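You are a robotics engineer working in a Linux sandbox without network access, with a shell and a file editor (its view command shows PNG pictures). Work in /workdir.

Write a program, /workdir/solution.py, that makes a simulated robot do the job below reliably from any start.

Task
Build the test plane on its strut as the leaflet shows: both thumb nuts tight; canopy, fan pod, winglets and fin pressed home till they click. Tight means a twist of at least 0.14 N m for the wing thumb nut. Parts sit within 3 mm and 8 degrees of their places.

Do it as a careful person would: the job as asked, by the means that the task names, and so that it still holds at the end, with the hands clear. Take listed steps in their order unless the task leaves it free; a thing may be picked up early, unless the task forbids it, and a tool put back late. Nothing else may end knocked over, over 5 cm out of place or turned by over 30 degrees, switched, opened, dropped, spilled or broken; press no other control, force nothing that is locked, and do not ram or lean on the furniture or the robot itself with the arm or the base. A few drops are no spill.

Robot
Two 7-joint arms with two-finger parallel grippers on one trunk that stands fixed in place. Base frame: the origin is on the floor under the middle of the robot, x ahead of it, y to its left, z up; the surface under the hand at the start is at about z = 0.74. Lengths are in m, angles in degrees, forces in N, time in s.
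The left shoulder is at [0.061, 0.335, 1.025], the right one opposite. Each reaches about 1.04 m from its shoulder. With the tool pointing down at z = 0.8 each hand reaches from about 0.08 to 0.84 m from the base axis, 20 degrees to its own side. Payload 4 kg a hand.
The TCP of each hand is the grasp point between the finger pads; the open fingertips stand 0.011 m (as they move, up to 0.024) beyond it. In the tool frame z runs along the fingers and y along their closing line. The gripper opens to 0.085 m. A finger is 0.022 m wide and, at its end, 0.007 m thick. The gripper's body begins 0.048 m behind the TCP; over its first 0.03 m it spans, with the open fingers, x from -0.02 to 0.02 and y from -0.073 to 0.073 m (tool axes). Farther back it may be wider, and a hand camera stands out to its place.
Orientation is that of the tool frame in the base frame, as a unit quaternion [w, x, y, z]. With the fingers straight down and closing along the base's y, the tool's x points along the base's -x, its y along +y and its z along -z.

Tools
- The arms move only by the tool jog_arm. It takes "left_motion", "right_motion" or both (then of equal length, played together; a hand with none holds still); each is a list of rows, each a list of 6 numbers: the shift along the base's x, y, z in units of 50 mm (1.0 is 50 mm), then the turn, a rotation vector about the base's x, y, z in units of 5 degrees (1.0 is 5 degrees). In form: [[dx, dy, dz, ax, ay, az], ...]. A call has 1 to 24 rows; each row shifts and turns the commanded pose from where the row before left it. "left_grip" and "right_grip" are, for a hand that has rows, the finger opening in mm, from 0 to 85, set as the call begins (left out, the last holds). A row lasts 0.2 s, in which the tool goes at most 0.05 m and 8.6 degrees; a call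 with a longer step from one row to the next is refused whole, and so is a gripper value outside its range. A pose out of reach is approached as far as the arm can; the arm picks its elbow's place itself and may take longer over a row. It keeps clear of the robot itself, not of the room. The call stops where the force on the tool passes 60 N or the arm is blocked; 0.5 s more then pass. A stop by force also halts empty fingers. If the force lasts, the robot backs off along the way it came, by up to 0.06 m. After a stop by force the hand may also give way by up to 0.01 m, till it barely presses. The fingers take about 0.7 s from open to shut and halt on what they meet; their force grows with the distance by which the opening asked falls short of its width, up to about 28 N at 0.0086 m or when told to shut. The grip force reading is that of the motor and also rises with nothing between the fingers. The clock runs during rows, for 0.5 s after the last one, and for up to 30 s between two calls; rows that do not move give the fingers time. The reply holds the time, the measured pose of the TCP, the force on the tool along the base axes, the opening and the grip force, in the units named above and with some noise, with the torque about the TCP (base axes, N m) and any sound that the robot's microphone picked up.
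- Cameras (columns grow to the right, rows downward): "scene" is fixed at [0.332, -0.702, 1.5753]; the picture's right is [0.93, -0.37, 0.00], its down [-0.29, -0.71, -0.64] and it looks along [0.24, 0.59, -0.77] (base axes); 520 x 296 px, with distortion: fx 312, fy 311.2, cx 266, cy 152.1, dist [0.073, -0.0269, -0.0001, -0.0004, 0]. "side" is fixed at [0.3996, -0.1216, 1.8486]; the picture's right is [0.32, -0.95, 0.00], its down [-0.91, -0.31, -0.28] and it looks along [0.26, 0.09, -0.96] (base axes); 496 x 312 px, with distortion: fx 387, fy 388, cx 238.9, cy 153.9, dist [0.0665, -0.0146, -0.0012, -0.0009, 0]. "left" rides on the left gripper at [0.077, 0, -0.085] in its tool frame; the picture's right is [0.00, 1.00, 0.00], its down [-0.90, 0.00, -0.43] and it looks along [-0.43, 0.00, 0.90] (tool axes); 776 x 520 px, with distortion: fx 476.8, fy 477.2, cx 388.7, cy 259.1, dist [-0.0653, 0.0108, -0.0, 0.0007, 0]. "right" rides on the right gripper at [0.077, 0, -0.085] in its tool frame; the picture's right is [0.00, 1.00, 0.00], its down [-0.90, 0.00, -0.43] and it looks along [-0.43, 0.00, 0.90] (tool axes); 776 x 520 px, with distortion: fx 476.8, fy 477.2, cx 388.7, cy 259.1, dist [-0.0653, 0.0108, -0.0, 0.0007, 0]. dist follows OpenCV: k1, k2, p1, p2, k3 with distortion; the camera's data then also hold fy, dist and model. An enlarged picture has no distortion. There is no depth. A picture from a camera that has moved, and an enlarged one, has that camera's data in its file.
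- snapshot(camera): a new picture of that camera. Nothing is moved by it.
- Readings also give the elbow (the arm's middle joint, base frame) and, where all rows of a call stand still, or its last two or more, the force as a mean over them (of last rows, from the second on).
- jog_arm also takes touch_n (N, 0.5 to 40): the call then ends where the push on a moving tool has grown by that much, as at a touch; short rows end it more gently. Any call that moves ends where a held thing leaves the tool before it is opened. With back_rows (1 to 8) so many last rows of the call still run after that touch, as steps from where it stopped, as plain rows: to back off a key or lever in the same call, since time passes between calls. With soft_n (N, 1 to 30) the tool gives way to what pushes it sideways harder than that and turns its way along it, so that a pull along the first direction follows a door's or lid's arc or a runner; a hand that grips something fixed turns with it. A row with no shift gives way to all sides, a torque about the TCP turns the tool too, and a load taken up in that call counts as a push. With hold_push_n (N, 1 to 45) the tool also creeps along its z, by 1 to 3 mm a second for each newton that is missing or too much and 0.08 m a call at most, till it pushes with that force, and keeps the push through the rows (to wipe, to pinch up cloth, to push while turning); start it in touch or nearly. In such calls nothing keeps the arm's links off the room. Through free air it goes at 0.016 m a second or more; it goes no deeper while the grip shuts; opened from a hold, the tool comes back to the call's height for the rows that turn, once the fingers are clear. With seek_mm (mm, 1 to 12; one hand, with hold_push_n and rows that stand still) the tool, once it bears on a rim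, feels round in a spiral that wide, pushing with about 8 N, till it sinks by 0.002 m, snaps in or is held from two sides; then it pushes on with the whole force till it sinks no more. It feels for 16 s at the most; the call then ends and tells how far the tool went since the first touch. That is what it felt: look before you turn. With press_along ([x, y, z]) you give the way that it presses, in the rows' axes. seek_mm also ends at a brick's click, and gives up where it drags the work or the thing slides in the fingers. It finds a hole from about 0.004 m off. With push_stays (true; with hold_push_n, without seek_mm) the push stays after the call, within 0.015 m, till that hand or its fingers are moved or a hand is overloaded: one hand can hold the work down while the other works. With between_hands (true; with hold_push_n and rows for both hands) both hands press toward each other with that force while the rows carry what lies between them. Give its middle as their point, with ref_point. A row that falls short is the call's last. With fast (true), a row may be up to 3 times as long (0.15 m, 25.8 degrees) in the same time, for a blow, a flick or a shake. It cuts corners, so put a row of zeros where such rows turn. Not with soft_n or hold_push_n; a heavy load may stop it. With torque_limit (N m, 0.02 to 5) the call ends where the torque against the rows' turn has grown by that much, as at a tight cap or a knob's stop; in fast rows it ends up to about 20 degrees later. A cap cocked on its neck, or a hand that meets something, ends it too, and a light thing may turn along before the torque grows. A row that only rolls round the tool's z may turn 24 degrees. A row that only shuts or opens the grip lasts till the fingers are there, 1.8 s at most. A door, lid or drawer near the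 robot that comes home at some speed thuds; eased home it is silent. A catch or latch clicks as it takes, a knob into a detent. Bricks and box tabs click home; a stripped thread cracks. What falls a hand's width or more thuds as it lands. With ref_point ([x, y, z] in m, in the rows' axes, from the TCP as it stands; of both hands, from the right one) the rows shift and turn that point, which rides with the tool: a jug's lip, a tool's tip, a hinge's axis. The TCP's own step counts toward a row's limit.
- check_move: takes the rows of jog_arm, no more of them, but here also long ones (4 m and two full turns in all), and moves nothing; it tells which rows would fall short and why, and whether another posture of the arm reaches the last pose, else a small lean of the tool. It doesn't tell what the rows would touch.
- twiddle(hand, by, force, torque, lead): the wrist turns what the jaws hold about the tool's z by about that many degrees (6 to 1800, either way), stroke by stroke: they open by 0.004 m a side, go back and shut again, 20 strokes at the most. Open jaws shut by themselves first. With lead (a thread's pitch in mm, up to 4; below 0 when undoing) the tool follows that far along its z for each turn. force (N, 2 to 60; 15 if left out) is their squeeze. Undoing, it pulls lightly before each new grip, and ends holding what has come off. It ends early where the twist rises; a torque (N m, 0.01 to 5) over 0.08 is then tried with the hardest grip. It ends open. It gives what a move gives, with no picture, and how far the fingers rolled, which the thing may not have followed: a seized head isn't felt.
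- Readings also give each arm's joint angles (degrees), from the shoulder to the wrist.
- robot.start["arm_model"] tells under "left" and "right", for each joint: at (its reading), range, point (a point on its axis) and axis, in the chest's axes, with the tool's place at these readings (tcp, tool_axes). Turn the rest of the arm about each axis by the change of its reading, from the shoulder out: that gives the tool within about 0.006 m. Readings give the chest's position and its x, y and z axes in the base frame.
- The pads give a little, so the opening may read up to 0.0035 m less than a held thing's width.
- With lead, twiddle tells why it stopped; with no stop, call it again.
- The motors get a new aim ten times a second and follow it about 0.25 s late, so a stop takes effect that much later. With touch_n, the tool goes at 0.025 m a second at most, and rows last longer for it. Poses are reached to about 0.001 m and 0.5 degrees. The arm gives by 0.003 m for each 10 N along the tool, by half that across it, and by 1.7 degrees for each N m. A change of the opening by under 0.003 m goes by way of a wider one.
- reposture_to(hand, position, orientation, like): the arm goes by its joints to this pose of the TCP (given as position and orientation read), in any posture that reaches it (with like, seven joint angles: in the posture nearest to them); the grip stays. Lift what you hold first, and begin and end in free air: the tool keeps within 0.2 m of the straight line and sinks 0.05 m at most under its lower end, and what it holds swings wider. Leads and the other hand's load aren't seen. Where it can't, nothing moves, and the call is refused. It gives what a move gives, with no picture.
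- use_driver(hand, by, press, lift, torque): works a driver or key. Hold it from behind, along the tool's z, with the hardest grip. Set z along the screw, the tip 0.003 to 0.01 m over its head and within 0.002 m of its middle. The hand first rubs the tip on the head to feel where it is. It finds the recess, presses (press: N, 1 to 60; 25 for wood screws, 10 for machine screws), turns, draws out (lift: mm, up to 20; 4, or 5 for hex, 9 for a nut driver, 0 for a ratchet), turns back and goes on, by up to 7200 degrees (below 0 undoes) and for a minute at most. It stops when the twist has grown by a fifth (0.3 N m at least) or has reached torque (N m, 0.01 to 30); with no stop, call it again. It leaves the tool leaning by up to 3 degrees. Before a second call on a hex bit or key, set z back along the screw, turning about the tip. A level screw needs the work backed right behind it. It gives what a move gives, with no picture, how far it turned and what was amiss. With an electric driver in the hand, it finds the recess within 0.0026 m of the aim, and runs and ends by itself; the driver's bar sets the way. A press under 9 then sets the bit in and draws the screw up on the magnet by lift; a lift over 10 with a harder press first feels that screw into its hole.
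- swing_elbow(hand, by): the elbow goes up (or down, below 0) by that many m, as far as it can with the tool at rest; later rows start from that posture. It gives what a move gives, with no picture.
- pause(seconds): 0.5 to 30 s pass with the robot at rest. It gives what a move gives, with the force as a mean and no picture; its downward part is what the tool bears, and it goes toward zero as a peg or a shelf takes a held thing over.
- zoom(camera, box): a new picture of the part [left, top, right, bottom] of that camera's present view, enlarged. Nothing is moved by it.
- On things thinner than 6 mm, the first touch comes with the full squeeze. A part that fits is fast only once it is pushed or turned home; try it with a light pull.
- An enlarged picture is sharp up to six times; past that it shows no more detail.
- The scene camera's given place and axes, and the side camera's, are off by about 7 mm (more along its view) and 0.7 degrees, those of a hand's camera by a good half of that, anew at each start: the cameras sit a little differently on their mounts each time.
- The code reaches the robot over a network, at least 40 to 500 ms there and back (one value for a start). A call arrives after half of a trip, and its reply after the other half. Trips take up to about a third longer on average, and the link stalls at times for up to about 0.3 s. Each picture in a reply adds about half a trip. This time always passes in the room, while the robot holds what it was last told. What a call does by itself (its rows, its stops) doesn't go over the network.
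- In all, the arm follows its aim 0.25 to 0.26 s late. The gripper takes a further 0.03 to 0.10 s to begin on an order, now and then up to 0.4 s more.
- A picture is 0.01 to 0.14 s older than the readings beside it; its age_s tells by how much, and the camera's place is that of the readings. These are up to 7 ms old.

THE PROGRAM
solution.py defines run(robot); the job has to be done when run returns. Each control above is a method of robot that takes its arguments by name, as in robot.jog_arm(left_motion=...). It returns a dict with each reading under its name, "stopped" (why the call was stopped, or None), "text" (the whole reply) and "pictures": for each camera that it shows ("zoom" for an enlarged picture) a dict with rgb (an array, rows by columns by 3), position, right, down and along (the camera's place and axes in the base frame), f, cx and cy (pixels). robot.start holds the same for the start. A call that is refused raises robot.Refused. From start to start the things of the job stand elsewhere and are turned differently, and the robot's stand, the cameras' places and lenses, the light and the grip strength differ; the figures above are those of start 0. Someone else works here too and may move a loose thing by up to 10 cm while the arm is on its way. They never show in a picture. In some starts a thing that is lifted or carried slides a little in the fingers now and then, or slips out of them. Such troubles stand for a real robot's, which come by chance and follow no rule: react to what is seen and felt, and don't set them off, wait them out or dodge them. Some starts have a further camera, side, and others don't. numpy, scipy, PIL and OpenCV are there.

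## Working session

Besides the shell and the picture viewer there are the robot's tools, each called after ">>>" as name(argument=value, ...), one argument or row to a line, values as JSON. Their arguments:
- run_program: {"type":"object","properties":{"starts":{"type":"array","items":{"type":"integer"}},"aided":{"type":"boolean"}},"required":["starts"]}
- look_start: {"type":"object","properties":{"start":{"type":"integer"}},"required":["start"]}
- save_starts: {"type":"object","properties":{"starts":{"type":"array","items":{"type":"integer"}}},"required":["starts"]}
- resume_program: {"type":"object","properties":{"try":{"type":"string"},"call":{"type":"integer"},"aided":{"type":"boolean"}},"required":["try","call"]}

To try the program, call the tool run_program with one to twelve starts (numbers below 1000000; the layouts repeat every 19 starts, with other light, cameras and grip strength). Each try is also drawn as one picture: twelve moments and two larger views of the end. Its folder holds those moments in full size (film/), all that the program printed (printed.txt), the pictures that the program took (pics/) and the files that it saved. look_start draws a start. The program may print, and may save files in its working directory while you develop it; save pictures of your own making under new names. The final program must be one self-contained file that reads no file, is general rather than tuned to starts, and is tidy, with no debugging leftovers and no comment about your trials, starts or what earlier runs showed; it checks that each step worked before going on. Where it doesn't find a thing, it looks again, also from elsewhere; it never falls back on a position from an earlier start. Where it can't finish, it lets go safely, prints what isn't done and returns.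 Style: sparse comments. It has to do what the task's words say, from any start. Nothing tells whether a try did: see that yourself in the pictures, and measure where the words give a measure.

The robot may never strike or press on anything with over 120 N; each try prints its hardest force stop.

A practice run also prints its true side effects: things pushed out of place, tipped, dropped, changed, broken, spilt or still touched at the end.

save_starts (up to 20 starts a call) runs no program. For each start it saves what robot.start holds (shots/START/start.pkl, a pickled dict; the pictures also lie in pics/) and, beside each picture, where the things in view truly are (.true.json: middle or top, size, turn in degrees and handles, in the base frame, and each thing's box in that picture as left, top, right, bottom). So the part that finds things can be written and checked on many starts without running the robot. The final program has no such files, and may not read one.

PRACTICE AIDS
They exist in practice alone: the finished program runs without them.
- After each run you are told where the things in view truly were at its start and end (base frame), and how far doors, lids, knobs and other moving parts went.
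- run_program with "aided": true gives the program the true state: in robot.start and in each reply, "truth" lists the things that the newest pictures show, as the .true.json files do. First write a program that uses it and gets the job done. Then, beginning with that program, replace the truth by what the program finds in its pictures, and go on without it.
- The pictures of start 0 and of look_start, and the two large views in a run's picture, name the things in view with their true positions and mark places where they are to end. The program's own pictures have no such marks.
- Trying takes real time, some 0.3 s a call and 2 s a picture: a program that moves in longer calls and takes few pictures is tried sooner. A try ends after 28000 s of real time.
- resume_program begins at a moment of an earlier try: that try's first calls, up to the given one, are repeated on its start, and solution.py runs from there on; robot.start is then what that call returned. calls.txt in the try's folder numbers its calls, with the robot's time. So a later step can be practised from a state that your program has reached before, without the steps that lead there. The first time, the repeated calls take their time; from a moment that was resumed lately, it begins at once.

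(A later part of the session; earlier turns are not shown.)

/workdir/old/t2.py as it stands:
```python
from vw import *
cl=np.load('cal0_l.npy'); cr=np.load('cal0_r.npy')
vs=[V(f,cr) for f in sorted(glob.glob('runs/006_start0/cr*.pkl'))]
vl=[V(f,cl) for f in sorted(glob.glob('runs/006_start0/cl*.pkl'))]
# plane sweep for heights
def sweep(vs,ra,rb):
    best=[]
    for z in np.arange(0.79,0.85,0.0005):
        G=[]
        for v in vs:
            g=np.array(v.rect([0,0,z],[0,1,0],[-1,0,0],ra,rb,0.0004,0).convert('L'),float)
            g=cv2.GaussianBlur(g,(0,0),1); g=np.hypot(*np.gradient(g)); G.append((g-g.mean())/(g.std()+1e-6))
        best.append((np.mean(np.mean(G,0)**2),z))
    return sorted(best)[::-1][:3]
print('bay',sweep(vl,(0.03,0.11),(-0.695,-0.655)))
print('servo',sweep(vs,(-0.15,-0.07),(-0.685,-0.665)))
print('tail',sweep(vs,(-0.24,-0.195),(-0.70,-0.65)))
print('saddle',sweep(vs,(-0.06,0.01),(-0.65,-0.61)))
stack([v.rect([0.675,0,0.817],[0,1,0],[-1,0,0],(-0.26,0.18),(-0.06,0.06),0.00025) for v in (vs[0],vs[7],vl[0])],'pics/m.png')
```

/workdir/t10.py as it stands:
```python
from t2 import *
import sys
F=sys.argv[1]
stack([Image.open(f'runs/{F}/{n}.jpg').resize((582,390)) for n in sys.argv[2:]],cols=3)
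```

```bash
cd /workdir && cat src/e_scene.py
```

```text
# ------------------------------------------------------------------- scene

ON_TABLE = np.array([5e-3, 5e-3, 2e-4, 1e-5, 1e-5, 0.15])
IN_RACK = np.array([1e-3, 1e-3, 2e-4, 0.01, 0.01, 0.01])
ANY_WAY = np.array([5e-3, 5e-3, 8e-3, 0.2, 0.2, 0.1])
FALLEN = np.repeat([5e-3, 0.2], 3)
PROPPED = {"wing", "tailplane"}
ROUND, PLATES = {"thumb nut", "aerial"}, {"winglet", "fin"}
TWO_ENDED = {"servo", "canopy", "wing", "tailplane", "fan pod"}
RACK_SLOTS = [(kind, pose([0, y * MM, z * MM]))
              for kind, y, z in (("fin", 0, 4.8), ("winglet", -44.5, 11), ("winglet", -88, 11), ("aerial", -130, 8))]
RACK_DEPTH, KIT_RADIUS = 14 * MM, 0.62


class Part:
    """`T` is None while it is lost or in a hand; `views` show it where it is; `depth` is how far it is in a slot."""

    def __init__(self, kind):
        self.kind, self.shape = kind, SHAPES[kind]
        self.mounted = self.fell = self.missed = False
        self.hold, self.doubts = None, 0
        self.lose(None)

    @property
    def centre(self):
        return apply(self.T, self.shape.middle)

    @property
    def on_edge(self):
        return self.kind in PROPPED and abs(self.T[2, 2]) < 0.7

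    @property
    def stances(self):
        if self.kind in ROUND:
            return {round(up[2], 1): np.r_[norm(up[:2]), 0, up[2]] for up in self.shape.stances}.values()
        return self.shape.stances

    def lose(self, near):
        self.T, self.views, self.last_seen, self.depth = None, [], near, 0.0
        self.studied = self.sought = False


@functools.cache
def twins(kind):
    """The turns about its length after which a part has the same outline."""
    step = {"nose weight": 90, "battery": 180, "receiver": 180, "tailplane": 180}.get(kind, 360)
    return [turned(pose(), turn(EX, a), SHAPES[kind].middle) for a in range(0, 360, step)]


def turning(kind, A, B):
    """By how much the part's outline differs in attitude between two poses."""
    return angle(A[:3, 2], B[:3, 2]) if kind in ROUND else min(apart(A, B @ twin)[1] for twin in twins(kind))


def shown_share(view, shape, T, others):
    points = apply(T, shape.skin[::len(shape.skin) // 40 + 1])
    return 1 - view.hidden(points, others).mean()


def best_views(views, shape, T, others, most=4):
    merits = [shown_share(v, shape, T, others) ** 2 * np.sqrt(v.f[0] / norm(T[:3, 3] - v.T[:3, 3])) for v in views]
    return [views[i] for i in np.argsort(merits)[::-1][:most] if merits[i] > 2]


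def sweep(view, free, shape, colours, point):
    """The upright pose that agrees best with a patch of colour, after its score."""
    guesses = [onto_blob(view, free, shape, shape.resting(EZ, yaw, point), colours, point)
               for yaw in np.arange(0, 360, 6 if shape.radius > 0.1 else 15)]
    return max(((likeness([(view, free)], shape, T)[0], T) for T in guesses), key=lambda guess: guess[0])


def attitudes(step):
    """Turns that cover all ways of lying."""
    tilts = np.arange(0, 181, 30)
    return [turn(EZ, yaw) @ turn(EX, tilt) @ turn(EZ, spin) for tilt in tilts for yaw in range(0, 360, step)
            for spin in np.linspace(0, 360, [1, 8, 12, 12, 12, 8, 1][tilt // 30], endpoint=False)]


def find_fuselage(views):
    sights = [(view, view.uncovered([])) for view in views]
    level = TABLE_Z + DECK_HEIGHT
    trays = [point for sight in sights for area, point in blobs(*sight, ["wood"], level, False) if 2e-3 < area < 5e-3]
    guesses = [pose(point, turn(EZ, yaw)) @ pose(-TRAY_X * MM * EX) for point in trays for yaw in range(0, 360, 6)]
    scores = [likeness(sights, FUSELAGE, T, False)[0] for T in guesses]
    return guesses[np.argmax(scores)] if max(scores, default=0) > 0.55 else None


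def calibrate(views, T):
    """Fits the fuselage and the mount of the camera that took the views."""
    mount, best = views[0].mount, None
    for shift in [0 * EX] + [s * 6 * MM * axis for axis in (EX, EY, EZ) for s in (1, -1)]:
        mount[:] = pose(shift)
        fit = fit_edges(views, FUSELAGE, T, [5e-3, 5e-3, 3e-4, 1e-5, 1e-5, 0.02],
                        [16, 13, 10, 8, 6, 5, 4, 3, 2, 1.5, 1, 1], mount_slack=np.repeat([4e-3, 8e-3], 3))
        if best is None or fit.score > best[0].score:
            best = fit, mount.copy()
        if fit.score > 0.53:
            break
    mount[:] = best[1]
    return best[0]


class Floor:
    """Where bare mat was seen, and how high the unknown things beside it may be."""
    CELL, CORNER, SIZE = 4 * MM, np.array([0.1, -1.1]), (290, 600)

    def __init__(self, views, known):
        cells = np.moveaxis(np.indices(self.SIZE), 0, -1) * self.CELL + self.CORNER
        self.points = np.dstack([cells, np.full(self.SIZE, TABLE_Z)])
        self.bare, taken = np.zeros((2,) + self.SIZE, bool)
        for view in views:
            pixels = view.project(self.points)
            seen = view.inside(pixels) & (norm(self.points - view.T[:3, 3]) < 0.9)
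            x, y = pixels[seen].round().astype(int).T
            mat = view.colours == CODE["mat"]
            light = view.tones(0.7)[..., 0]
            sure = mat & (light > np.median(light[mat]) - 0.35) if mat.any() else mat
            self.bare[seen] |= cv2.erode(sure.astype(np.uint8), np.ones((3, 3)))[y, x] > 0
            taken[seen] |= (view.uncovered(view.known + known) & ~mat)[y, x]
        taken = cv2.morphologyEx((taken & ~self.bare).astype(np.uint8), cv2.MORPH_OPEN, np.ones((2, 2))) > 0
        self.raise_over(taken)

    def raise_over(self, taken):
        # A wide thing may rise as steeply as the leaflet does; past the mat's ends there may be a wall.
        depth = np.cumsum(taken, 0)
        depth -= np.maximum.accumulate(depth * self.bare, 0)
        wide = cv2.morphologyEx(taken.astype(np.uint8), cv2.MORPH_OPEN, np.ones((7, 7)))
        height = np.maximum(taken * 18 * MM, wide * np.sqrt(3) * self.CELL * (depth - 1.5))
        height *= np.cumsum(self.bare, 0) > 0
        height[:, self.bare.sum(0) < 10] = 1
        self.top = TABLE_Z + cv2.dilate(height, np.ones((3, 3)))

    def cell(self, points):
        index = np.clip(np.round((points[..., :2] - self.CORNER) / self.CELL), 0, np.array(self.SIZE) - 1).astype(int)
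        return index[..., 0], index[..., 1]

    def on_mat(self, point):
        i, j = self.cell(point)
        return self.bare[i - 8:i + 9, j - 8:j + 9].any()

    def gap_under(self, points):
        return (points[:, 2] - self.top[self.cell(points)]).min()

    def room(self, things):
        """For each cell, the distance to the nearest that is not bare mat."""
        bare = (self.bare & (self.top <= TABLE_Z)).astype(np.uint8)
        for shape, T in things:
            for solid in shape.solids:
                corners = np.c_[self.cell(apply(T, solid.corners))[::-1]].astype(np.int32)
                cv2.fillConvexPoly(bare, cv2.convexHull(corners), 0)
        return cv2.distanceTransform(bare, cv2.DIST_L2, 5) * self.CELL


class Scene:
    """What is known of the fuselage, the rack, the parts and the mat around them."""

    def __init__(self, plane, places, wide_views=()):
        self.plane, self.rack, self.places, self.filled = plane, None, places, {}
        kinds = ["wing", "tailplane", "canopy", "battery", "fan pod", "servo", "servo", "receiver", "nose weight",
                 "thumb nut", "thumb nut"] + [kind for kind, _ in RACK_SLOTS]
        self.parts = [Part(kind) for kind in kinds]
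        self.wide_views, self.floor = wide_views, None

    def things(self, but=()):
        fixed = [(FUSELAGE, self.plane)] + [(RACK, self.rack)] * (self.rack is not None)
        return fixed + [(p.shape, p.T) for p in self.parts if p.T is not None and p not in but]

    def base(self, place):
        """The shape and pose of the thing that carries the place."""
        if place.base is None:
            return FUSELAGE, self.plane
        part = self.filled.get(place.base)
        return SHAPES[place.base.kind], self.seat(place.base) if part is None else part.T

    def seat(self, place):
        return self.base(place)[1] @ place.T

    def planned(self, before=None):
        """The parts still to be mounted, in their places."""
        places = itertools.takewhile(lambda place: place is not before, self.places)
        return [(SHAPES[place.kind], self.seat(place)) for place in places if place not in self.filled]

    def settle(self, part, T, views, depth=0.0):
        part.T, part.views, part.depth = T, list(views), depth
        for view in self.wide_views:
            view.known.append((part.shape, T))

    def map_floor(self):
        self.floor = Floor(self.wide_views, self.things())

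    def fill(self, place, part):
        part.mounted, self.filled[place] = True, part

    def catches(self):
        return sum(place.clicks for place in self.filled)

    def empty(self, place):
        if place in self.filled:
            self.filled.pop(place).mounted = False

    def find_rack(self, views):
        others = self.things()
        for view in views:
            free = view.uncovered(others)
            for area, point in blobs(view, free, ["dark", "red", "navy"], TABLE_Z + 17 * MM):
                if not 0.0095 < area < 0.02 or norm(point - self.plane[:3, 3]) > KIT_RADIUS:
                    continue
                score, T = sweep(view, free, RACK, ["dark"], point)
                if score < 0.5:
                    continue
                seen = best_views(views, RACK, T, others)
                T = fit_edges(seen, RACK, T, ON_TABLE, [10, 6, 4], others).T
                fits = [fit_edges(seen, RACK, start @ pose(EY * along * MM), ON_TABLE, [5, 3, 2, 1.5], others)
                        for start in (T, RACK.end_for_end(T)) for along in range(-24, 25, 8)]
                sights = [(v, v.uncovered(others)) for v in seen]
                plates = [(SHAPES[kind], slot) for kind, slot in RACK_SLOTS if kind in PLATES]
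                fit = max(fits, key=lambda fit: 2 * fit.score + sum(
                    likeness(sights, shape, fit.T @ slot, False)[0] for shape, slot in plates))
                if fit.score > 0.35:
                    self.rack = fit.T
                    return

    def find_racked(self, part, views):
        """Looks for the part in the slots of its kind that no other part fills."""
        others = self.things([part])
        for T in [self.rack @ slot for kind, slot in RACK_SLOTS if kind == part.kind and self.rack is not None]:
            seen = best_views(views, part.shape, T, others)
            fit = fit_edges(seen, part.shape, T, IN_RACK, [2, 1.5, 1], others)
            covers = [thing for thing in others if thing[0] is not RACK]
            alike = likeness([(v, v.uncovered(covers)) for v in seen], part.shape, T, False)[0]
            vacant = all(norm(P[:3, 3] - T[:3, 3]) > 0.02 for shape, P in others if shape is part.shape)
            if alike > 0.55 and fit.score > 0.32 and vacant:
                return self.settle(part, T, views, RACK_DEPTH)

    def refit(self, part, T, views, reaches):
        others = self.things([part])
        if part.kind in PROPPED and not part.depth:
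            fit = fit_edges(views, part.shape, T, ANY_WAY, reaches, others)
            if angle(fit.T[:3, 2], EZ) > 6 or fit.T[2, 3] > TABLE_Z + 5 * MM:
                return fit
            T, reaches = part.shape.landed(fit.T, EZ), reaches[-4:]
        slack = (IN_RACK if part.depth else ON_TABLE) * np.r_[[1] * 5, part.kind not in ROUND or T[2, 2] ** 2 < 0.9]
        return fit_edges(views, part.shape, T, slack, reaches, others)

    def either_end(self, part, T, views, reaches):
        """The fits from the pose and from its half turn, the better first."""
        fit = self.refit(part, T, views, reaches)
        if part.kind not in TWO_ENDED or abs(fit.T[2, 2]) < 0.7:
            return fit, fit
        other = self.refit(part, part.shape.end_for_end(fit.T), views, reaches)
        return (fit, other) if fit.score >= other.score else (other, fit)

    def check(self, part, view):
        """Refines the part's pose from a close view; tells whether it is still there."""
        others = self.things([part])
        if shown_share(view, part.shape, part.T, others) < 0.3:
            return True
        earlier = best_views(part.views, part.shape, part.T, others, 2) if part.kind in PROPPED else []
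        fit = self.refit(part, part.T, [view] + earlier, [3, 2, 1.5, 1, 0.7])
        free = view.uncovered([thing for thing in others if not (part.depth and thing[0] in (RACK, FUSELAGE))])
        alike, area = likeness([(view, free)], part.shape, fit.T, not part.depth)
        least = (0.35 if part.kind in PROPPED else 0.55) * 0.8 ** part.doubts
        if area > 60 * MM ** 2 and (alike < 0.5 or fit.score < least):
            part.doubts += 1
            return False
        self.settle(part, fit.T, part.views + [view], part.depth)
        return True

    def aligned(self, place, view, others, but=()):
        """The pose of the place's base as this view shows it."""
        shape, T = self.base(place)
        mounted = [(p.shape, p.T) for p in self.parts if p.mounted and p not in but and p.shape is not shape]
        if place.base is None:
            return fit_edges([view], joined([(shape, T)] + mounted, T), T, [1e-3, 1e-3, 1e-4, 1e-5, 1e-5, 1e-3],
                             [2, 1.5, 1, 0.7], others).T
        return fit_edges([view], shape, T, [1e-3, 1e-3, 2e-4, 1e-5, 1e-5, 4e-3], [2.5, 1.5, 1, 0.7], others + mounted).T

    def in_place(self, part, place, view):
        """The part's pose in or just over its place, measured against the base; None if it is not to be seen there."""
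        seen = self.aligned(place, view, [(part.shape, part.T)], [part]) @ inv(self.base(place)[1])
        others = [(shape, seen @ P) for shape, P in self.things([part])]
        slack = [6e-4, 6e-4, 1e-3, 0.02, 0.02, 0.01 * (part.kind not in ROUND)]
        fits = [fit_edges([view], part.shape, shifted(seen @ part.T, lift * MM * EZ), slack, [2, 1.5, 1, 0.7], others)
                for lift in (0, 3, 6, 9)]
        fit = max(fits, key=lambda fit: fit.score + 0.12 * (fit is fits[0]))
        alike = likeness([(view, view.uncovered([]))], part.shape, fit.T, False)[0]
        return inv(seen) @ fit.T if 2 * fit.score + alike > 2.05 and fit.count > 15 else None

    def recognise(self, part, views):
        """Looks for the part, upright on the mat, among the patches of colour that nothing else accounts for."""
        shape, others = part.shape, self.things([part])
        colours = {s.colour for s in shape.solids}
        free = {view: view.uncovered(others) for view in views}
        seeds = [(abs(np.log(area / shape.size)), view, point) for view in views
                 for area, point in blobs(view, free[view], colours, TABLE_Z + 12 * MM)
                 if 0.25 < area / shape.size < 2.5 and norm(point - self.plane[:3, 3]) < KIT_RADIUS]
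        best, tried = (0, None), []
        for _, view, point in sorted(seeds, key=lambda seed: seed[0]):
            if sum(norm(point - p) < 0.02 for p in tried) > 1 or best[0] > 1.4:
                continue
            tried.append(point)
            score, T = sweep(view, free[view], shape, colours, point)
            if score > 0.4:
                seen = best_views(views, shape, T, others)
                reaches = [12, 9, 6, 4, 3, 2, 1.5, 1] if part.kind in PROPPED else [4, 3, 2, 1.5, 1]
                fit = self.either_end(part, T, seen, reaches)[0]
                alike = likeness([(v, free[v]) for v in seen], shape, fit.T)[0]
                if alike > 0.6 and alike + fit.score > best[0]:
                    best = alike + fit.score, fit.T
        if best[0] > 1.0:
            self.settle(part, best[1], views)

    def sights(self, part, views, level):
        """The views with their pixels in which nothing else can hide the part at that level, or be taken for it."""
        kin = set().union(*(group for group in KIN if part.shape.colour in group))
        covers = [(piece, T) for shape, T in self.things([part]) for piece in shape.pieces
                  if piece.colour in kin or apply(T, piece.corners)[:, 2].max() > level]
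        return [(view, view.uncovered(covers)) for view in views]

    def rays(self, part, view):
        """The rays to the table through unexplained patches of the part's colour, with their relative sizes."""
        eye, shape = view.T[:3, 3], part.shape
        return [(eye, point - eye, area / shape.size) for level in (TABLE_Z, np.inf)
                for area, point in blobs(*self.sights(part, [view], level)[0], [shape.colour], TABLE_Z, False)
                if 0.12 < area / shape.size < 5]

    def sightings(self, part, rays, earlier):
        """Points where the rays meet earlier ones, or mat that used to be bare, the likeliest first."""
        shape, found, points = part.shape, [], []
        for (a, u, size_a), (b, v, size_b) in itertools.product(rays, earlier):
            if norm(a - b) > 0.04 and angle(u, v) > 12:
                s, t = np.linalg.lstsq(np.c_[u, -v], b - a, rcond=None)[0]
                point, miss = (a + s * u + b + t * v) / 2, norm(a + s * u - b - t * v) / (0.3 * shape.radius + 2 * MM)
                if miss < 1 and TABLE_Z - 5 * MM < point[2] < 0.89 and self.floor.on_mat(point):
                    found.append((miss + np.abs(np.log([size_a * s * s, size_b * t * t])).sum(), point))
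        for eye, way, size in rays:
            point = eye + way * (1 + 8 * MM / way[2])
            if self.floor.bare[self.floor.cell(point)] and size > 0.25:
                found.append((2 + 2 * abs(np.log(size)), point))
        for _, point in sorted(found, key=lambda pair: pair[0]):
            if all(norm(point - other) > 0.6 * shape.radius for other in points):
                points.append(point)
        return points

    def guesses(self, part, point, views):
        """The poses at the point that agree best with the views, after their scores: lying, and in any attitude."""
        shape, step = part.shape, 10 if part.shape.radius > 0.06 else 20
        centre = np.vstack([piece.skin for piece in shape.pieces if piece.colour == shape.colour]).mean(0)
        sights = self.sights(part, [view.coarse(point, shape.radius / 25) for view in views], point[2])
        play = 4 * MM + 0.3 * shape.radius
        lying = [shape.resting(up, yaw, point) for up in part.stances for yaw in range(0, 360, step // 2)]
        lying = [shifted(T, (point - apply(T, centre)) * [1, 1, 0]) for T in lying]
        lying = [T for T in lying if abs(apply(T, centre)[2] - point[2]) < play + 2 * MM]
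        loose = [pose(point - R @ centre, R) for R in attitudes(step)]
        depths = [TABLE_Z - apply(T, shape.corners)[:, 2].min() for T in loose]
        loose = [shifted(T, EZ * max(depth, 0)) for T, depth in zip(loose, depths) if depth < play]
        found = [], []
        for poses, best in zip((lying, loose), found):
            rated = [(likeness(sights, shape, T, False)[0], T) for T in poses]
            for score, T in sorted(rated, key=lambda guess: -guess[0])[:150]:
                if len(best) < 12 and all(turning(part.kind, T, other) > 25 for _, other in best):
                    best.append((score, T))
        return found

    def identify(self, part, point, views):
        """Settles how the part lies near the point from two close views, if a pose fits them."""
        shape, others, fits = part.shape, self.things([part]), []
        seen = self.sightings(part, *(self.rays(part, view) for view in views))
        point = next((other for other in seen if norm(other - point) < 0.025 + shape.radius / 2), point)
        sights = self.sights(part, [view.coarse(point, shape.radius / 50) for view in views], point[2])
        reaches = [max(shape.radius / MM * share, 2) for share in (0.25, 0.2, 0.14, 0.1, 0.06, 0.03)] + [1.5, 1, 0.7]
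        props = np.vstack([apply(T, other.skin) for other, T in others])

        def attempt(T, lying, least=0.45):
            if likeness(sights, shape, T, False)[0] > least:
                fit = fit_edges(views, shape, T, ON_TABLE if lying else FALLEN, reaches, others)
                if max(shown_share(view, shape, fit.T, others) for view in views) < 0.3:
                    return
                sunk = max(TABLE_Z - 1.5 * MM - apply(fit.T, shape.corners)[:, 2].min(), 0)
                propped = part.kind == "fan pod" or shape.distance(apply(inv(fit.T), props)) < 4 * MM
                merit = fit.score + likeness(sights, shape, fit.T, False)[0] - 50 * sunk
                fits.append((merit - (0 if lying else 0.06 if propped else 0.2), fit))

        def best():
            return max(fits, key=lambda rated: rated[0])

        for guesses, lying in zip(self.guesses(part, point, views), (True, False)):
            for _, T in guesses:
                attempt(T, lying, 0.2)
        merit = 0
        while fits and best()[0] > max(merit + 0.04, 0.7):
            merit, fit = best()
            nudges = [turn(axis, degrees) for degrees in (20, -20) for axis in np.eye(3)]
            for R in [*Rotation.create_group("O").as_matrix(), *nudges]:
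                attempt(fit.T @ turned(pose(), R, shape.middle), False)
            T = best()[1].T
            for up in [max(shape.stances, key=lambda up: up @ T[2, :3]), *part.stances]:
                attempt(shape.landed(T, up), True)
        if merit > (1.15 if part.sought else 1.35) and best()[1].score > 0.55:
            T = max((best()[1].T @ twin for twin in twins(part.kind)), key=lambda T: T[2, 2])
            if part.kind in ROUND:
                T = T @ pose(R=turn(EZ, heading(T[2, :3])))
            self.settle(part, T, views)
```

```bash
cd /workdir && python3 t10.py 044_start102 v687 v691 v703 v724 v755 v759 v730 v735 && ls runs/044_start102/ident*
```

```text
runs/044_start102/ident087.pk
runs/044_start102/ident1003.pk
runs/044_start102/ident1014.pk
runs/044_start102/ident1025.pk
runs/044_start102/ident1048.pk
runs/044_start102/ident1166.pk
runs/044_start102/ident118.pk
runs/044_start102/ident1230.pk
runs/044_start102/ident211.pk
runs/044_start102/ident261.pk
runs/044_start102/ident322.pk
runs/044_start102/ident343.pk
runs/044_start102/ident691.pk
runs/044_start102/ident759.pk
runs/044_start102/ident824.pk
runs/044_start102/ident896.pk
runs/044_start102/ident984.pk
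```

View /workdir/pics/m.png

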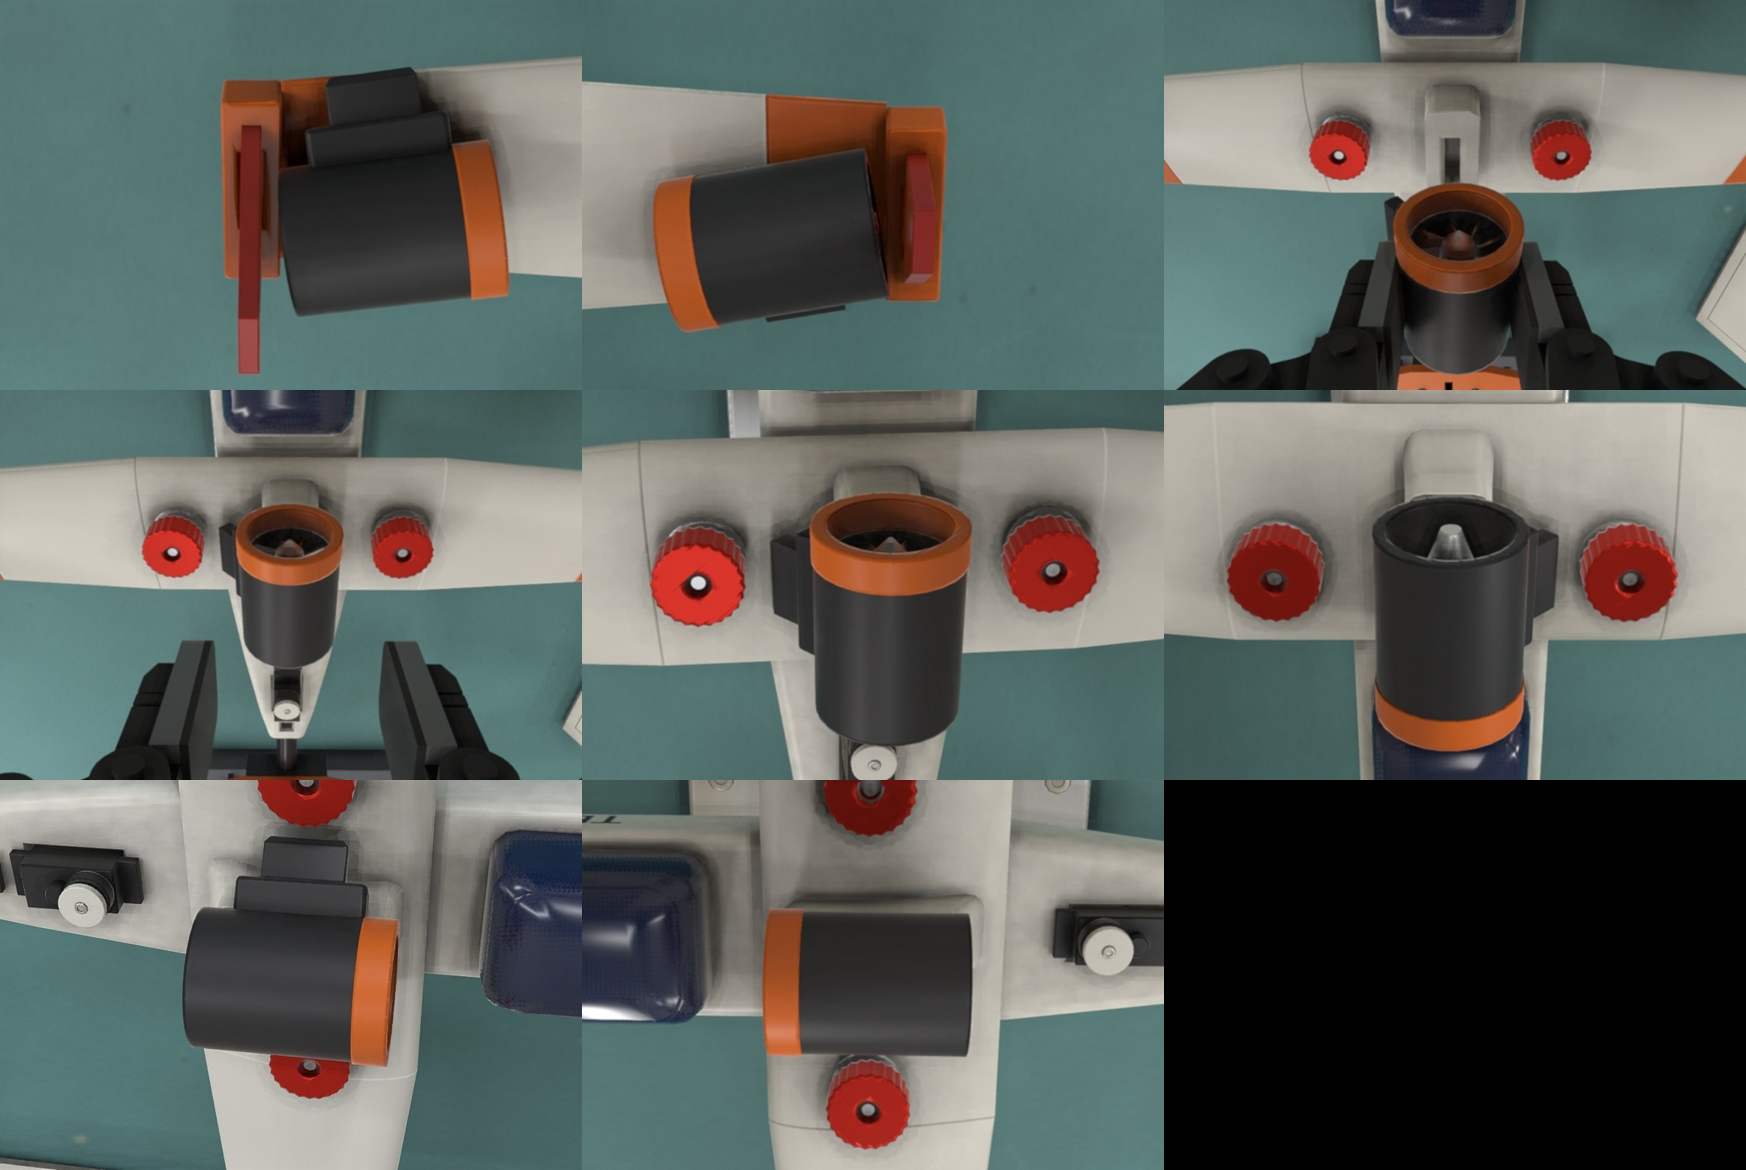

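```bash
cd /workdir && cat src/c_vision.py
```

```text
# ------------------------------------------------------------------ vision

# Log ratios red/green and green/blue against the mat, with their spreads.
COLOURS = {"mat": (0, 0, 0.07, 0.06), "white": (0.33, 0.02, 0.06, 0.05), "dark": (0.3, -0.03, 0.07, 0.06),
           "wood": (0.4, 0.21, 0.05, 0.06), "navy": (0.12, -0.3, 0.14, 0.08), "green": (-0.33, 0.32, 0.17, 0.09),
           "red": (1.35, 0.09, 0.3, 0.09), "orange": (0.98, 0.62, 0.14, 0.16), "yellow": (0.45, 0.85, 0.13, 0.24)}
CODE = {name: i for i, name in enumerate(COLOURS)}
ALIKE = np.eye(len(COLOURS))
ALIKE[CODE["navy"], CODE["dark"]] = ALIKE[CODE["white"], CODE["dark"]] = ALIKE[CODE["wood"], CODE["white"]] = 0.4
# Glare makes yellow look as pale as wood.
ALIKE[CODE["yellow"], CODE["wood"]] = 0.7
KIN = [{"dark", "navy"}, {"red", "orange"}, {"orange", "yellow"}, {"yellow", "wood"}, {"green"}, {"white", "wood"}]
BLANK = 255
Edges = collections.namedtuple("Edges", "at pixels normal offset strength scale")
Fit = collections.namedtuple("Fit", "T score count")


class View:
    """A picture with its camera; `mount` corrects the camera's stated pose, and the `known` things may show in it."""

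    def __init__(self, picture, mount):
        axes = np.array([picture["right"], picture["down"], picture["along"]]).T
        self.stated = pose(picture["position"], Rotation.from_matrix(axes).as_matrix())
        self.f = np.array([picture["f"], picture.get("fy", picture["f"])])
        self.c = np.array([picture["cx"], picture["cy"]])
        self.dist = np.array(picture.get("dist", np.zeros(5)), float)
        self.rgb = picture["rgb"]
        self.size = np.array(self.rgb.shape[1::-1])
        self.mount, self.blockers, self.known = mount, [], []
        self._tones = {}

    @property
    def T(self):
        return self.stated @ self.mount

    def coarse(self, point, pixel):
        """The view scaled down so that a pixel spans that length at the point."""
        n = max(1, int(pixel * self.f[0] / norm(point - self.T[:3, 3])))
        view = copy.copy(self)
        view.colours = self.colours[::n, ::n]
        view.f, view.c, view.size = self.f / n, self.c / n, np.array(view.colours.shape[::-1])
        return view

    def project(self, points):
        q = apply(inv(self.T), points)
        n = q[..., :2] / np.maximum(q[..., 2:], 1e-3)
        x, y = np.clip(n[..., 0], -2, 2), np.clip(n[..., 1], -2, 2)
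        k1, k2, p1, p2 = self.dist[:4]
        r2 = x * x + y * y
        k = 1 + k1 * np.minimum(r2, 1.5) + k2 * np.minimum(r2, 1.5) ** 2
        return np.stack([x * k + 2 * p1 * x * y + p2 * (r2 + 2 * x * x),
                         y * k + 2 * p2 * x * y + p1 * (r2 + 2 * y * y)], -1) * self.f + self.c

    def on_level(self, pixels, z):
        K = np.array([[self.f[0], 0, self.c[0]], [0, self.f[1], self.c[1]], [0, 0, 1]])
        n = cv2.undistortPoints(np.array(pixels, float).reshape(-1, 1, 2), K, self.dist)[:, 0]
        T = self.T
        rays = np.c_[n, np.ones(len(n))] @ T[:3, :3].T
        return T[:3, 3] + rays * ((z - T[2, 3]) / np.minimum(rays[:, 2], -1e-3))[:, None]

    def inside(self, pixels):
        return np.all((pixels >= 2) & (pixels < self.size - 3), axis=-1)

    def hidden(self, points, others):
        hidden = ~self.inside(self.project(points))
        for shape, T in self.blockers + list(others):
            back = inv(T)
            hidden |= shape.hides(apply(back, points), apply(back, self.T[:3, 3]), 0.3 * MM)
        return hidden

    def tones(self, blur):
        """Log brightness and two colour contrasts, which shadows change little."""
        if blur not in self._tones:
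            logs = np.log(cv2.GaussianBlur(self.rgb.astype(np.float32), (0, 0), blur) + 40)
            mix = np.array([[0.33, 0.33, 0.33], [1.0, -1.0, 0], [0.5, 0.5, -1.0]], np.float32)
            self._tones[blur] = logs @ mix.T
        return self._tones[blur]

    def colours(self):
        logs = np.log(cv2.GaussianBlur(self.rgb.astype(np.float32), (0, 0), 0.6) + 8)
        teal = (logs[..., 1] - logs[..., 0] > 0.15) & (np.abs(logs[..., 1] - logs[..., 2]) < 0.22)
        logs -= np.median(logs[teal], axis=0) if teal.mean() > 0.02 else np.log([85, 120, 118])
        a, b = logs[..., 0] - logs[..., 1], logs[..., 1] - logs[..., 2]
        codes = np.argmin([((a - a0) / sa) ** 2 + ((b - b0) / sb) ** 2 + 2 * np.log(sa * sb)
                           for a0, b0, sa, sb in COLOURS.values()], axis=0).astype(np.uint8)
        light = logs.mean(2)
        plain = (codes == CODE["white"]) | (codes == CODE["dark"]) | ((codes == CODE["mat"]) & (light < -1.15))
        codes[plain] = np.where(light > 0, CODE["white"], CODE["dark"])[plain]
        return codes

    def paint(self, shape, T, canvas, origin=0):
        """Draws the shape's solids in their colour codes, the nearer over the farther."""
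        eye = apply(inv(T), self.T[:3, 3])
        pixels = (8 * (self.project(apply(T, shape.corners)) - origin)).astype(np.int32)
        pieces = zip(shape.solids, np.split(pixels, np.cumsum([len(s.corners) for s in shape.solids])))
        for solid, corners in sorted(pieces, key=lambda piece: -norm(piece[0].corners.mean(0) - eye)):
            cv2.fillConvexPoly(canvas, cv2.convexHull(corners), CODE[solid.colour], shift=3)
        return canvas

    def uncovered(self, others):
        """The pixels that are hidden neither by the fingers nor by the other things."""
        canvas = np.full(self.size[::-1], BLANK, np.uint8)
        for shape, T in self.blockers:
            self.paint(shape, T, canvas)
        canvas = cv2.erode(canvas, np.ones((7, 7)))
        for shape, T in others:
            if apply(inv(self.T), T[:3, 3])[2] > 0:
                self.paint(shape, T, canvas)
        return cv2.erode(canvas, np.ones((5, 5))) == BLANK

    def patch(self, shape, T, free):
        """The shape drawn, the picture's colours and the free pixels, cut out with a border; and the cut's corner."""
        pixels = self.project(apply(T, shape.corners))
        border = int(6 * MM * self.f[0] / norm(T[:3, 3] - self.T[:3, 3])) + 1
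        x0, y0 = low = np.clip(pixels.min(0) - border, 0, self.size).astype(int)
        x1, y1 = np.clip(pixels.max(0) + border + 1, 0, self.size).astype(int)
        drawn = np.full((y1 - y0, x1 - x0), BLANK, np.uint8)
        if drawn.size:
            self.paint(shape, T, drawn, low)
        return drawn, self.colours[y0:y1, x0:x1], free[y0:y1, x0:x1], low, border


def shades(colours):
    """The codes under which the colours may show."""
    return np.flatnonzero(ALIKE[[CODE[c] for c in colours]].max(0) > 0.5)


def likeness(sights, shape, T, on_mat=True):
    """How well the colours in (view, free pixels) pairs agree with the shape, 0 to 1, and the area seen of it."""
    odd = np.full(len(COLOURS), 0.5 * on_mat)
    odd[[CODE[s.colour] for s in shape.solids]], odd[CODE["mat"]] = on_mat, 0
    right, area, spilt = np.zeros(len(COLOURS)), np.zeros(len(COLOURS)), 0
    for view, free in sights:
        drawn, colours, free, _, border = view.patch(shape, T, free)
        inner = (drawn != BLANK) & free
        if inner.any():
            around = cv2.blur((drawn != BLANK).astype(np.float32), (2 * border - 1,) * 2) > 0.001
            pixel = (norm(T[:3, 3] - view.T[:3, 3]) / view.f[0]) ** 2
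            right += np.bincount(drawn[inner], ALIKE[drawn[inner], colours[inner]], len(COLOURS)) * pixel
            area += np.bincount(drawn[inner], None, len(COLOURS)) * pixel
            spilt += odd[colours[around & free & ~inner]].sum() * pixel
    worst = np.min((right + 15 * MM ** 2) / (0.4 * area + 15 * MM ** 2), initial=1) if on_mat else 1
    return worst * right.sum() / (area.sum() + spilt + 20 * MM ** 2), area.sum()


def blobs(view, free, colours, height, on_mat=True):
    """Connected patches of the colours: their areas, and their middles on the level of `height`."""
    mask = (np.isin(view.colours, shades(colours)) & free).astype(np.uint8)
    mask = cv2.morphologyEx(cv2.morphologyEx(mask, cv2.MORPH_CLOSE, np.ones((3, 3))), cv2.MORPH_OPEN, np.ones((3, 3)))
    count, labels, stats, middles = cv2.connectedComponentsWithStats(mask)
    rim = cv2.dilate(labels.astype(np.float32), np.ones((9, 9))).astype(int) * (free & (labels == 0))
    green = np.bincount(rim[view.colours == CODE["mat"]], None, count) / (np.bincount(rim.ravel(), None, count) + 1)
    points = view.on_level(middles.clip(0, view.size), height)
    areas = stats[:, cv2.CC_STAT_AREA] * (norm(points - view.T[:3, 3]) / view.f[0]) ** 2
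    return [(areas[i], points[i]) for i in range(1, count) if green[i] > 0.45 or not on_mat]


def onto_blob(view, free, shape, T, colours, point):
    """Slides the shape over the table until what is visible of its colours has its middle at the point."""
    for _ in range(3):
        drawn, _, clear, origin, _ = view.patch(shape, T, free)
        rows, columns = np.nonzero(np.isin(drawn, [CODE[c] for c in colours]) & clear)
        if not len(rows):
            break
        shift = point - view.on_level(origin + [columns.mean(), rows.mean()], point[2])[0]
        T = shifted(T, shift)
        if norm(shift) < 3 * MM:
            break
    return T


def find_edges(view, shape, T, reach, others):
    """For the shape's visible edge points: the picture's edge nearest to each, across the edge."""
    eye = view.T[:3, 3]
    seen = shape.seen_edges(apply(inv(T), eye))
    seen = seen[~view.hidden(apply(T, shape.at[seen]), others)]
    at, along = apply(T, shape.at[seen]), shape.along[seen] @ T[:3, :3].T
    pixels = view.project(at)
    tangent = view.project(at + 0.1 * MM * along) - pixels
    scale = view.f[0] / norm(apply(T, shape.middle) - eye)
    keep = norm(tangent) > 0.025 * MM * scale
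    at, pixels, tangent = at[keep], pixels[keep], unit(tangent[keep])
    if len(at) < 3:
        return None
    normal = tangent[:, ::-1] * [1, -1]
    span = max(reach * scale, 2.0)
    blur = 0.7 if span < 8 else 1.2 if span < 20 else 2.4
    step = max(0.5, span / 16)
    offsets = np.arange(-int(span / step) - 2, int(span / step) + 3) * step
    profile = 0
    for slide in (-1.5, 0, 1.5):
        grid = ((pixels + slide * blur * tangent)[:, None] + offsets[:, None] * normal[:, None]).astype(np.float32)
        profile = profile + cv2.remap(view.tones(blur), grid[..., 0], grid[..., 1], cv2.INTER_LINEAR,
                                      borderMode=cv2.BORDER_REPLICATE) / 3
    slope = norm(profile[:, 2:] - profile[:, :-2]) / (2 * step) * blur
    before, middle, after = slope[:, :-2], slope[:, 1:-1], slope[:, 2:]
    offsets = offsets[2:-2]
    merit = np.where((middle >= before) & (middle > after), np.sqrt(middle), 0) * np.exp(-0.7 * (offsets / span) ** 2)
    best = np.arange(len(at)), merit.argmax(1)
    bend = before[best] - 2 * middle[best] + after[best]
    offset = offsets[best[1]] + step * np.clip(0.5 * (before[best] - after[best]) / np.minimum(bend, -1e-9), -1, 1)
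    strength = np.where(merit[best] > 0, np.clip((middle[best] - 0.006) / 0.03, 0, 1), 0)
    return Edges(at, pixels, normal, offset, strength, scale)


def fit_edges(views, shape, T, slack, reaches, others=(), mount_slack=None):
    """Moves the shape onto the edges in the views. `slack` holds, column by column, the shifts and turns
    (m, rad) that may be expected. With `mount_slack`, the camera's mount is fitted as well."""
    slack = np.diag(slack) if np.ndim(slack) == 1 else slack
    k = slack.shape[1]
    total = np.zeros(k + 6)
    for reach in reaches:
        centre, rows = apply(T, shape.middle), []
        for view in views:
            e, C = find_edges(view, shape, T, reach * MM, others), view.T
            if e is None:
                continue
            J = np.stack([((view.project(e.at + 1e-4 * a) - e.pixels) * e.normal).sum(1) for a in np.eye(3)], 1)
            J /= 1e-4 * e.scale
            A = np.zeros((len(J), len(total)))
            A[:, :k] = np.c_[J, np.cross(e.at - centre, J)] @ slack
            if mount_slack is not None:
                A[:, k:] = -np.c_[J @ C[:3, :3], np.cross(e.at - C[:3, 3], J) @ C[:3, :3]] * mount_slack
            rows.append(np.c_[A, e.offset / e.scale, e.strength])
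        if not rows:
            return Fit(T, 0.0, 0)
        rows = np.vstack(rows)
        A, r, strength = rows[:, :-2], rows[:, -2], rows[:, -1]
        step = np.zeros(len(total))
        for width in np.array([0.8, 0.5, 0.35, 0.3, 0.3]) * reach * MM:
            w = strength / (1 + ((r - A @ step) / width) ** 2) ** 2 / max(2 * width, 0.6 * MM) ** 2
            step = np.linalg.solve(A.T @ (A * w[:, None]) + np.eye(len(total)), A.T @ (w * r) - total)
        total += step
        move = slack @ step[:k]
        T = shifted(turned(T, turn(move[3:], np.degrees(1)), centre), move[:3])
        if mount_slack is not None:
            move = step[k:] * mount_slack
            views[0].mount[:] = views[0].mount @ pose(move[:3], turn(move[3:], np.degrees(1)))
    return Fit(T, np.mean(np.minimum(1, 2 * strength) * np.exp(-0.5 * ((r - A @ step) / (0.4 * MM)) ** 2)), len(r))
```

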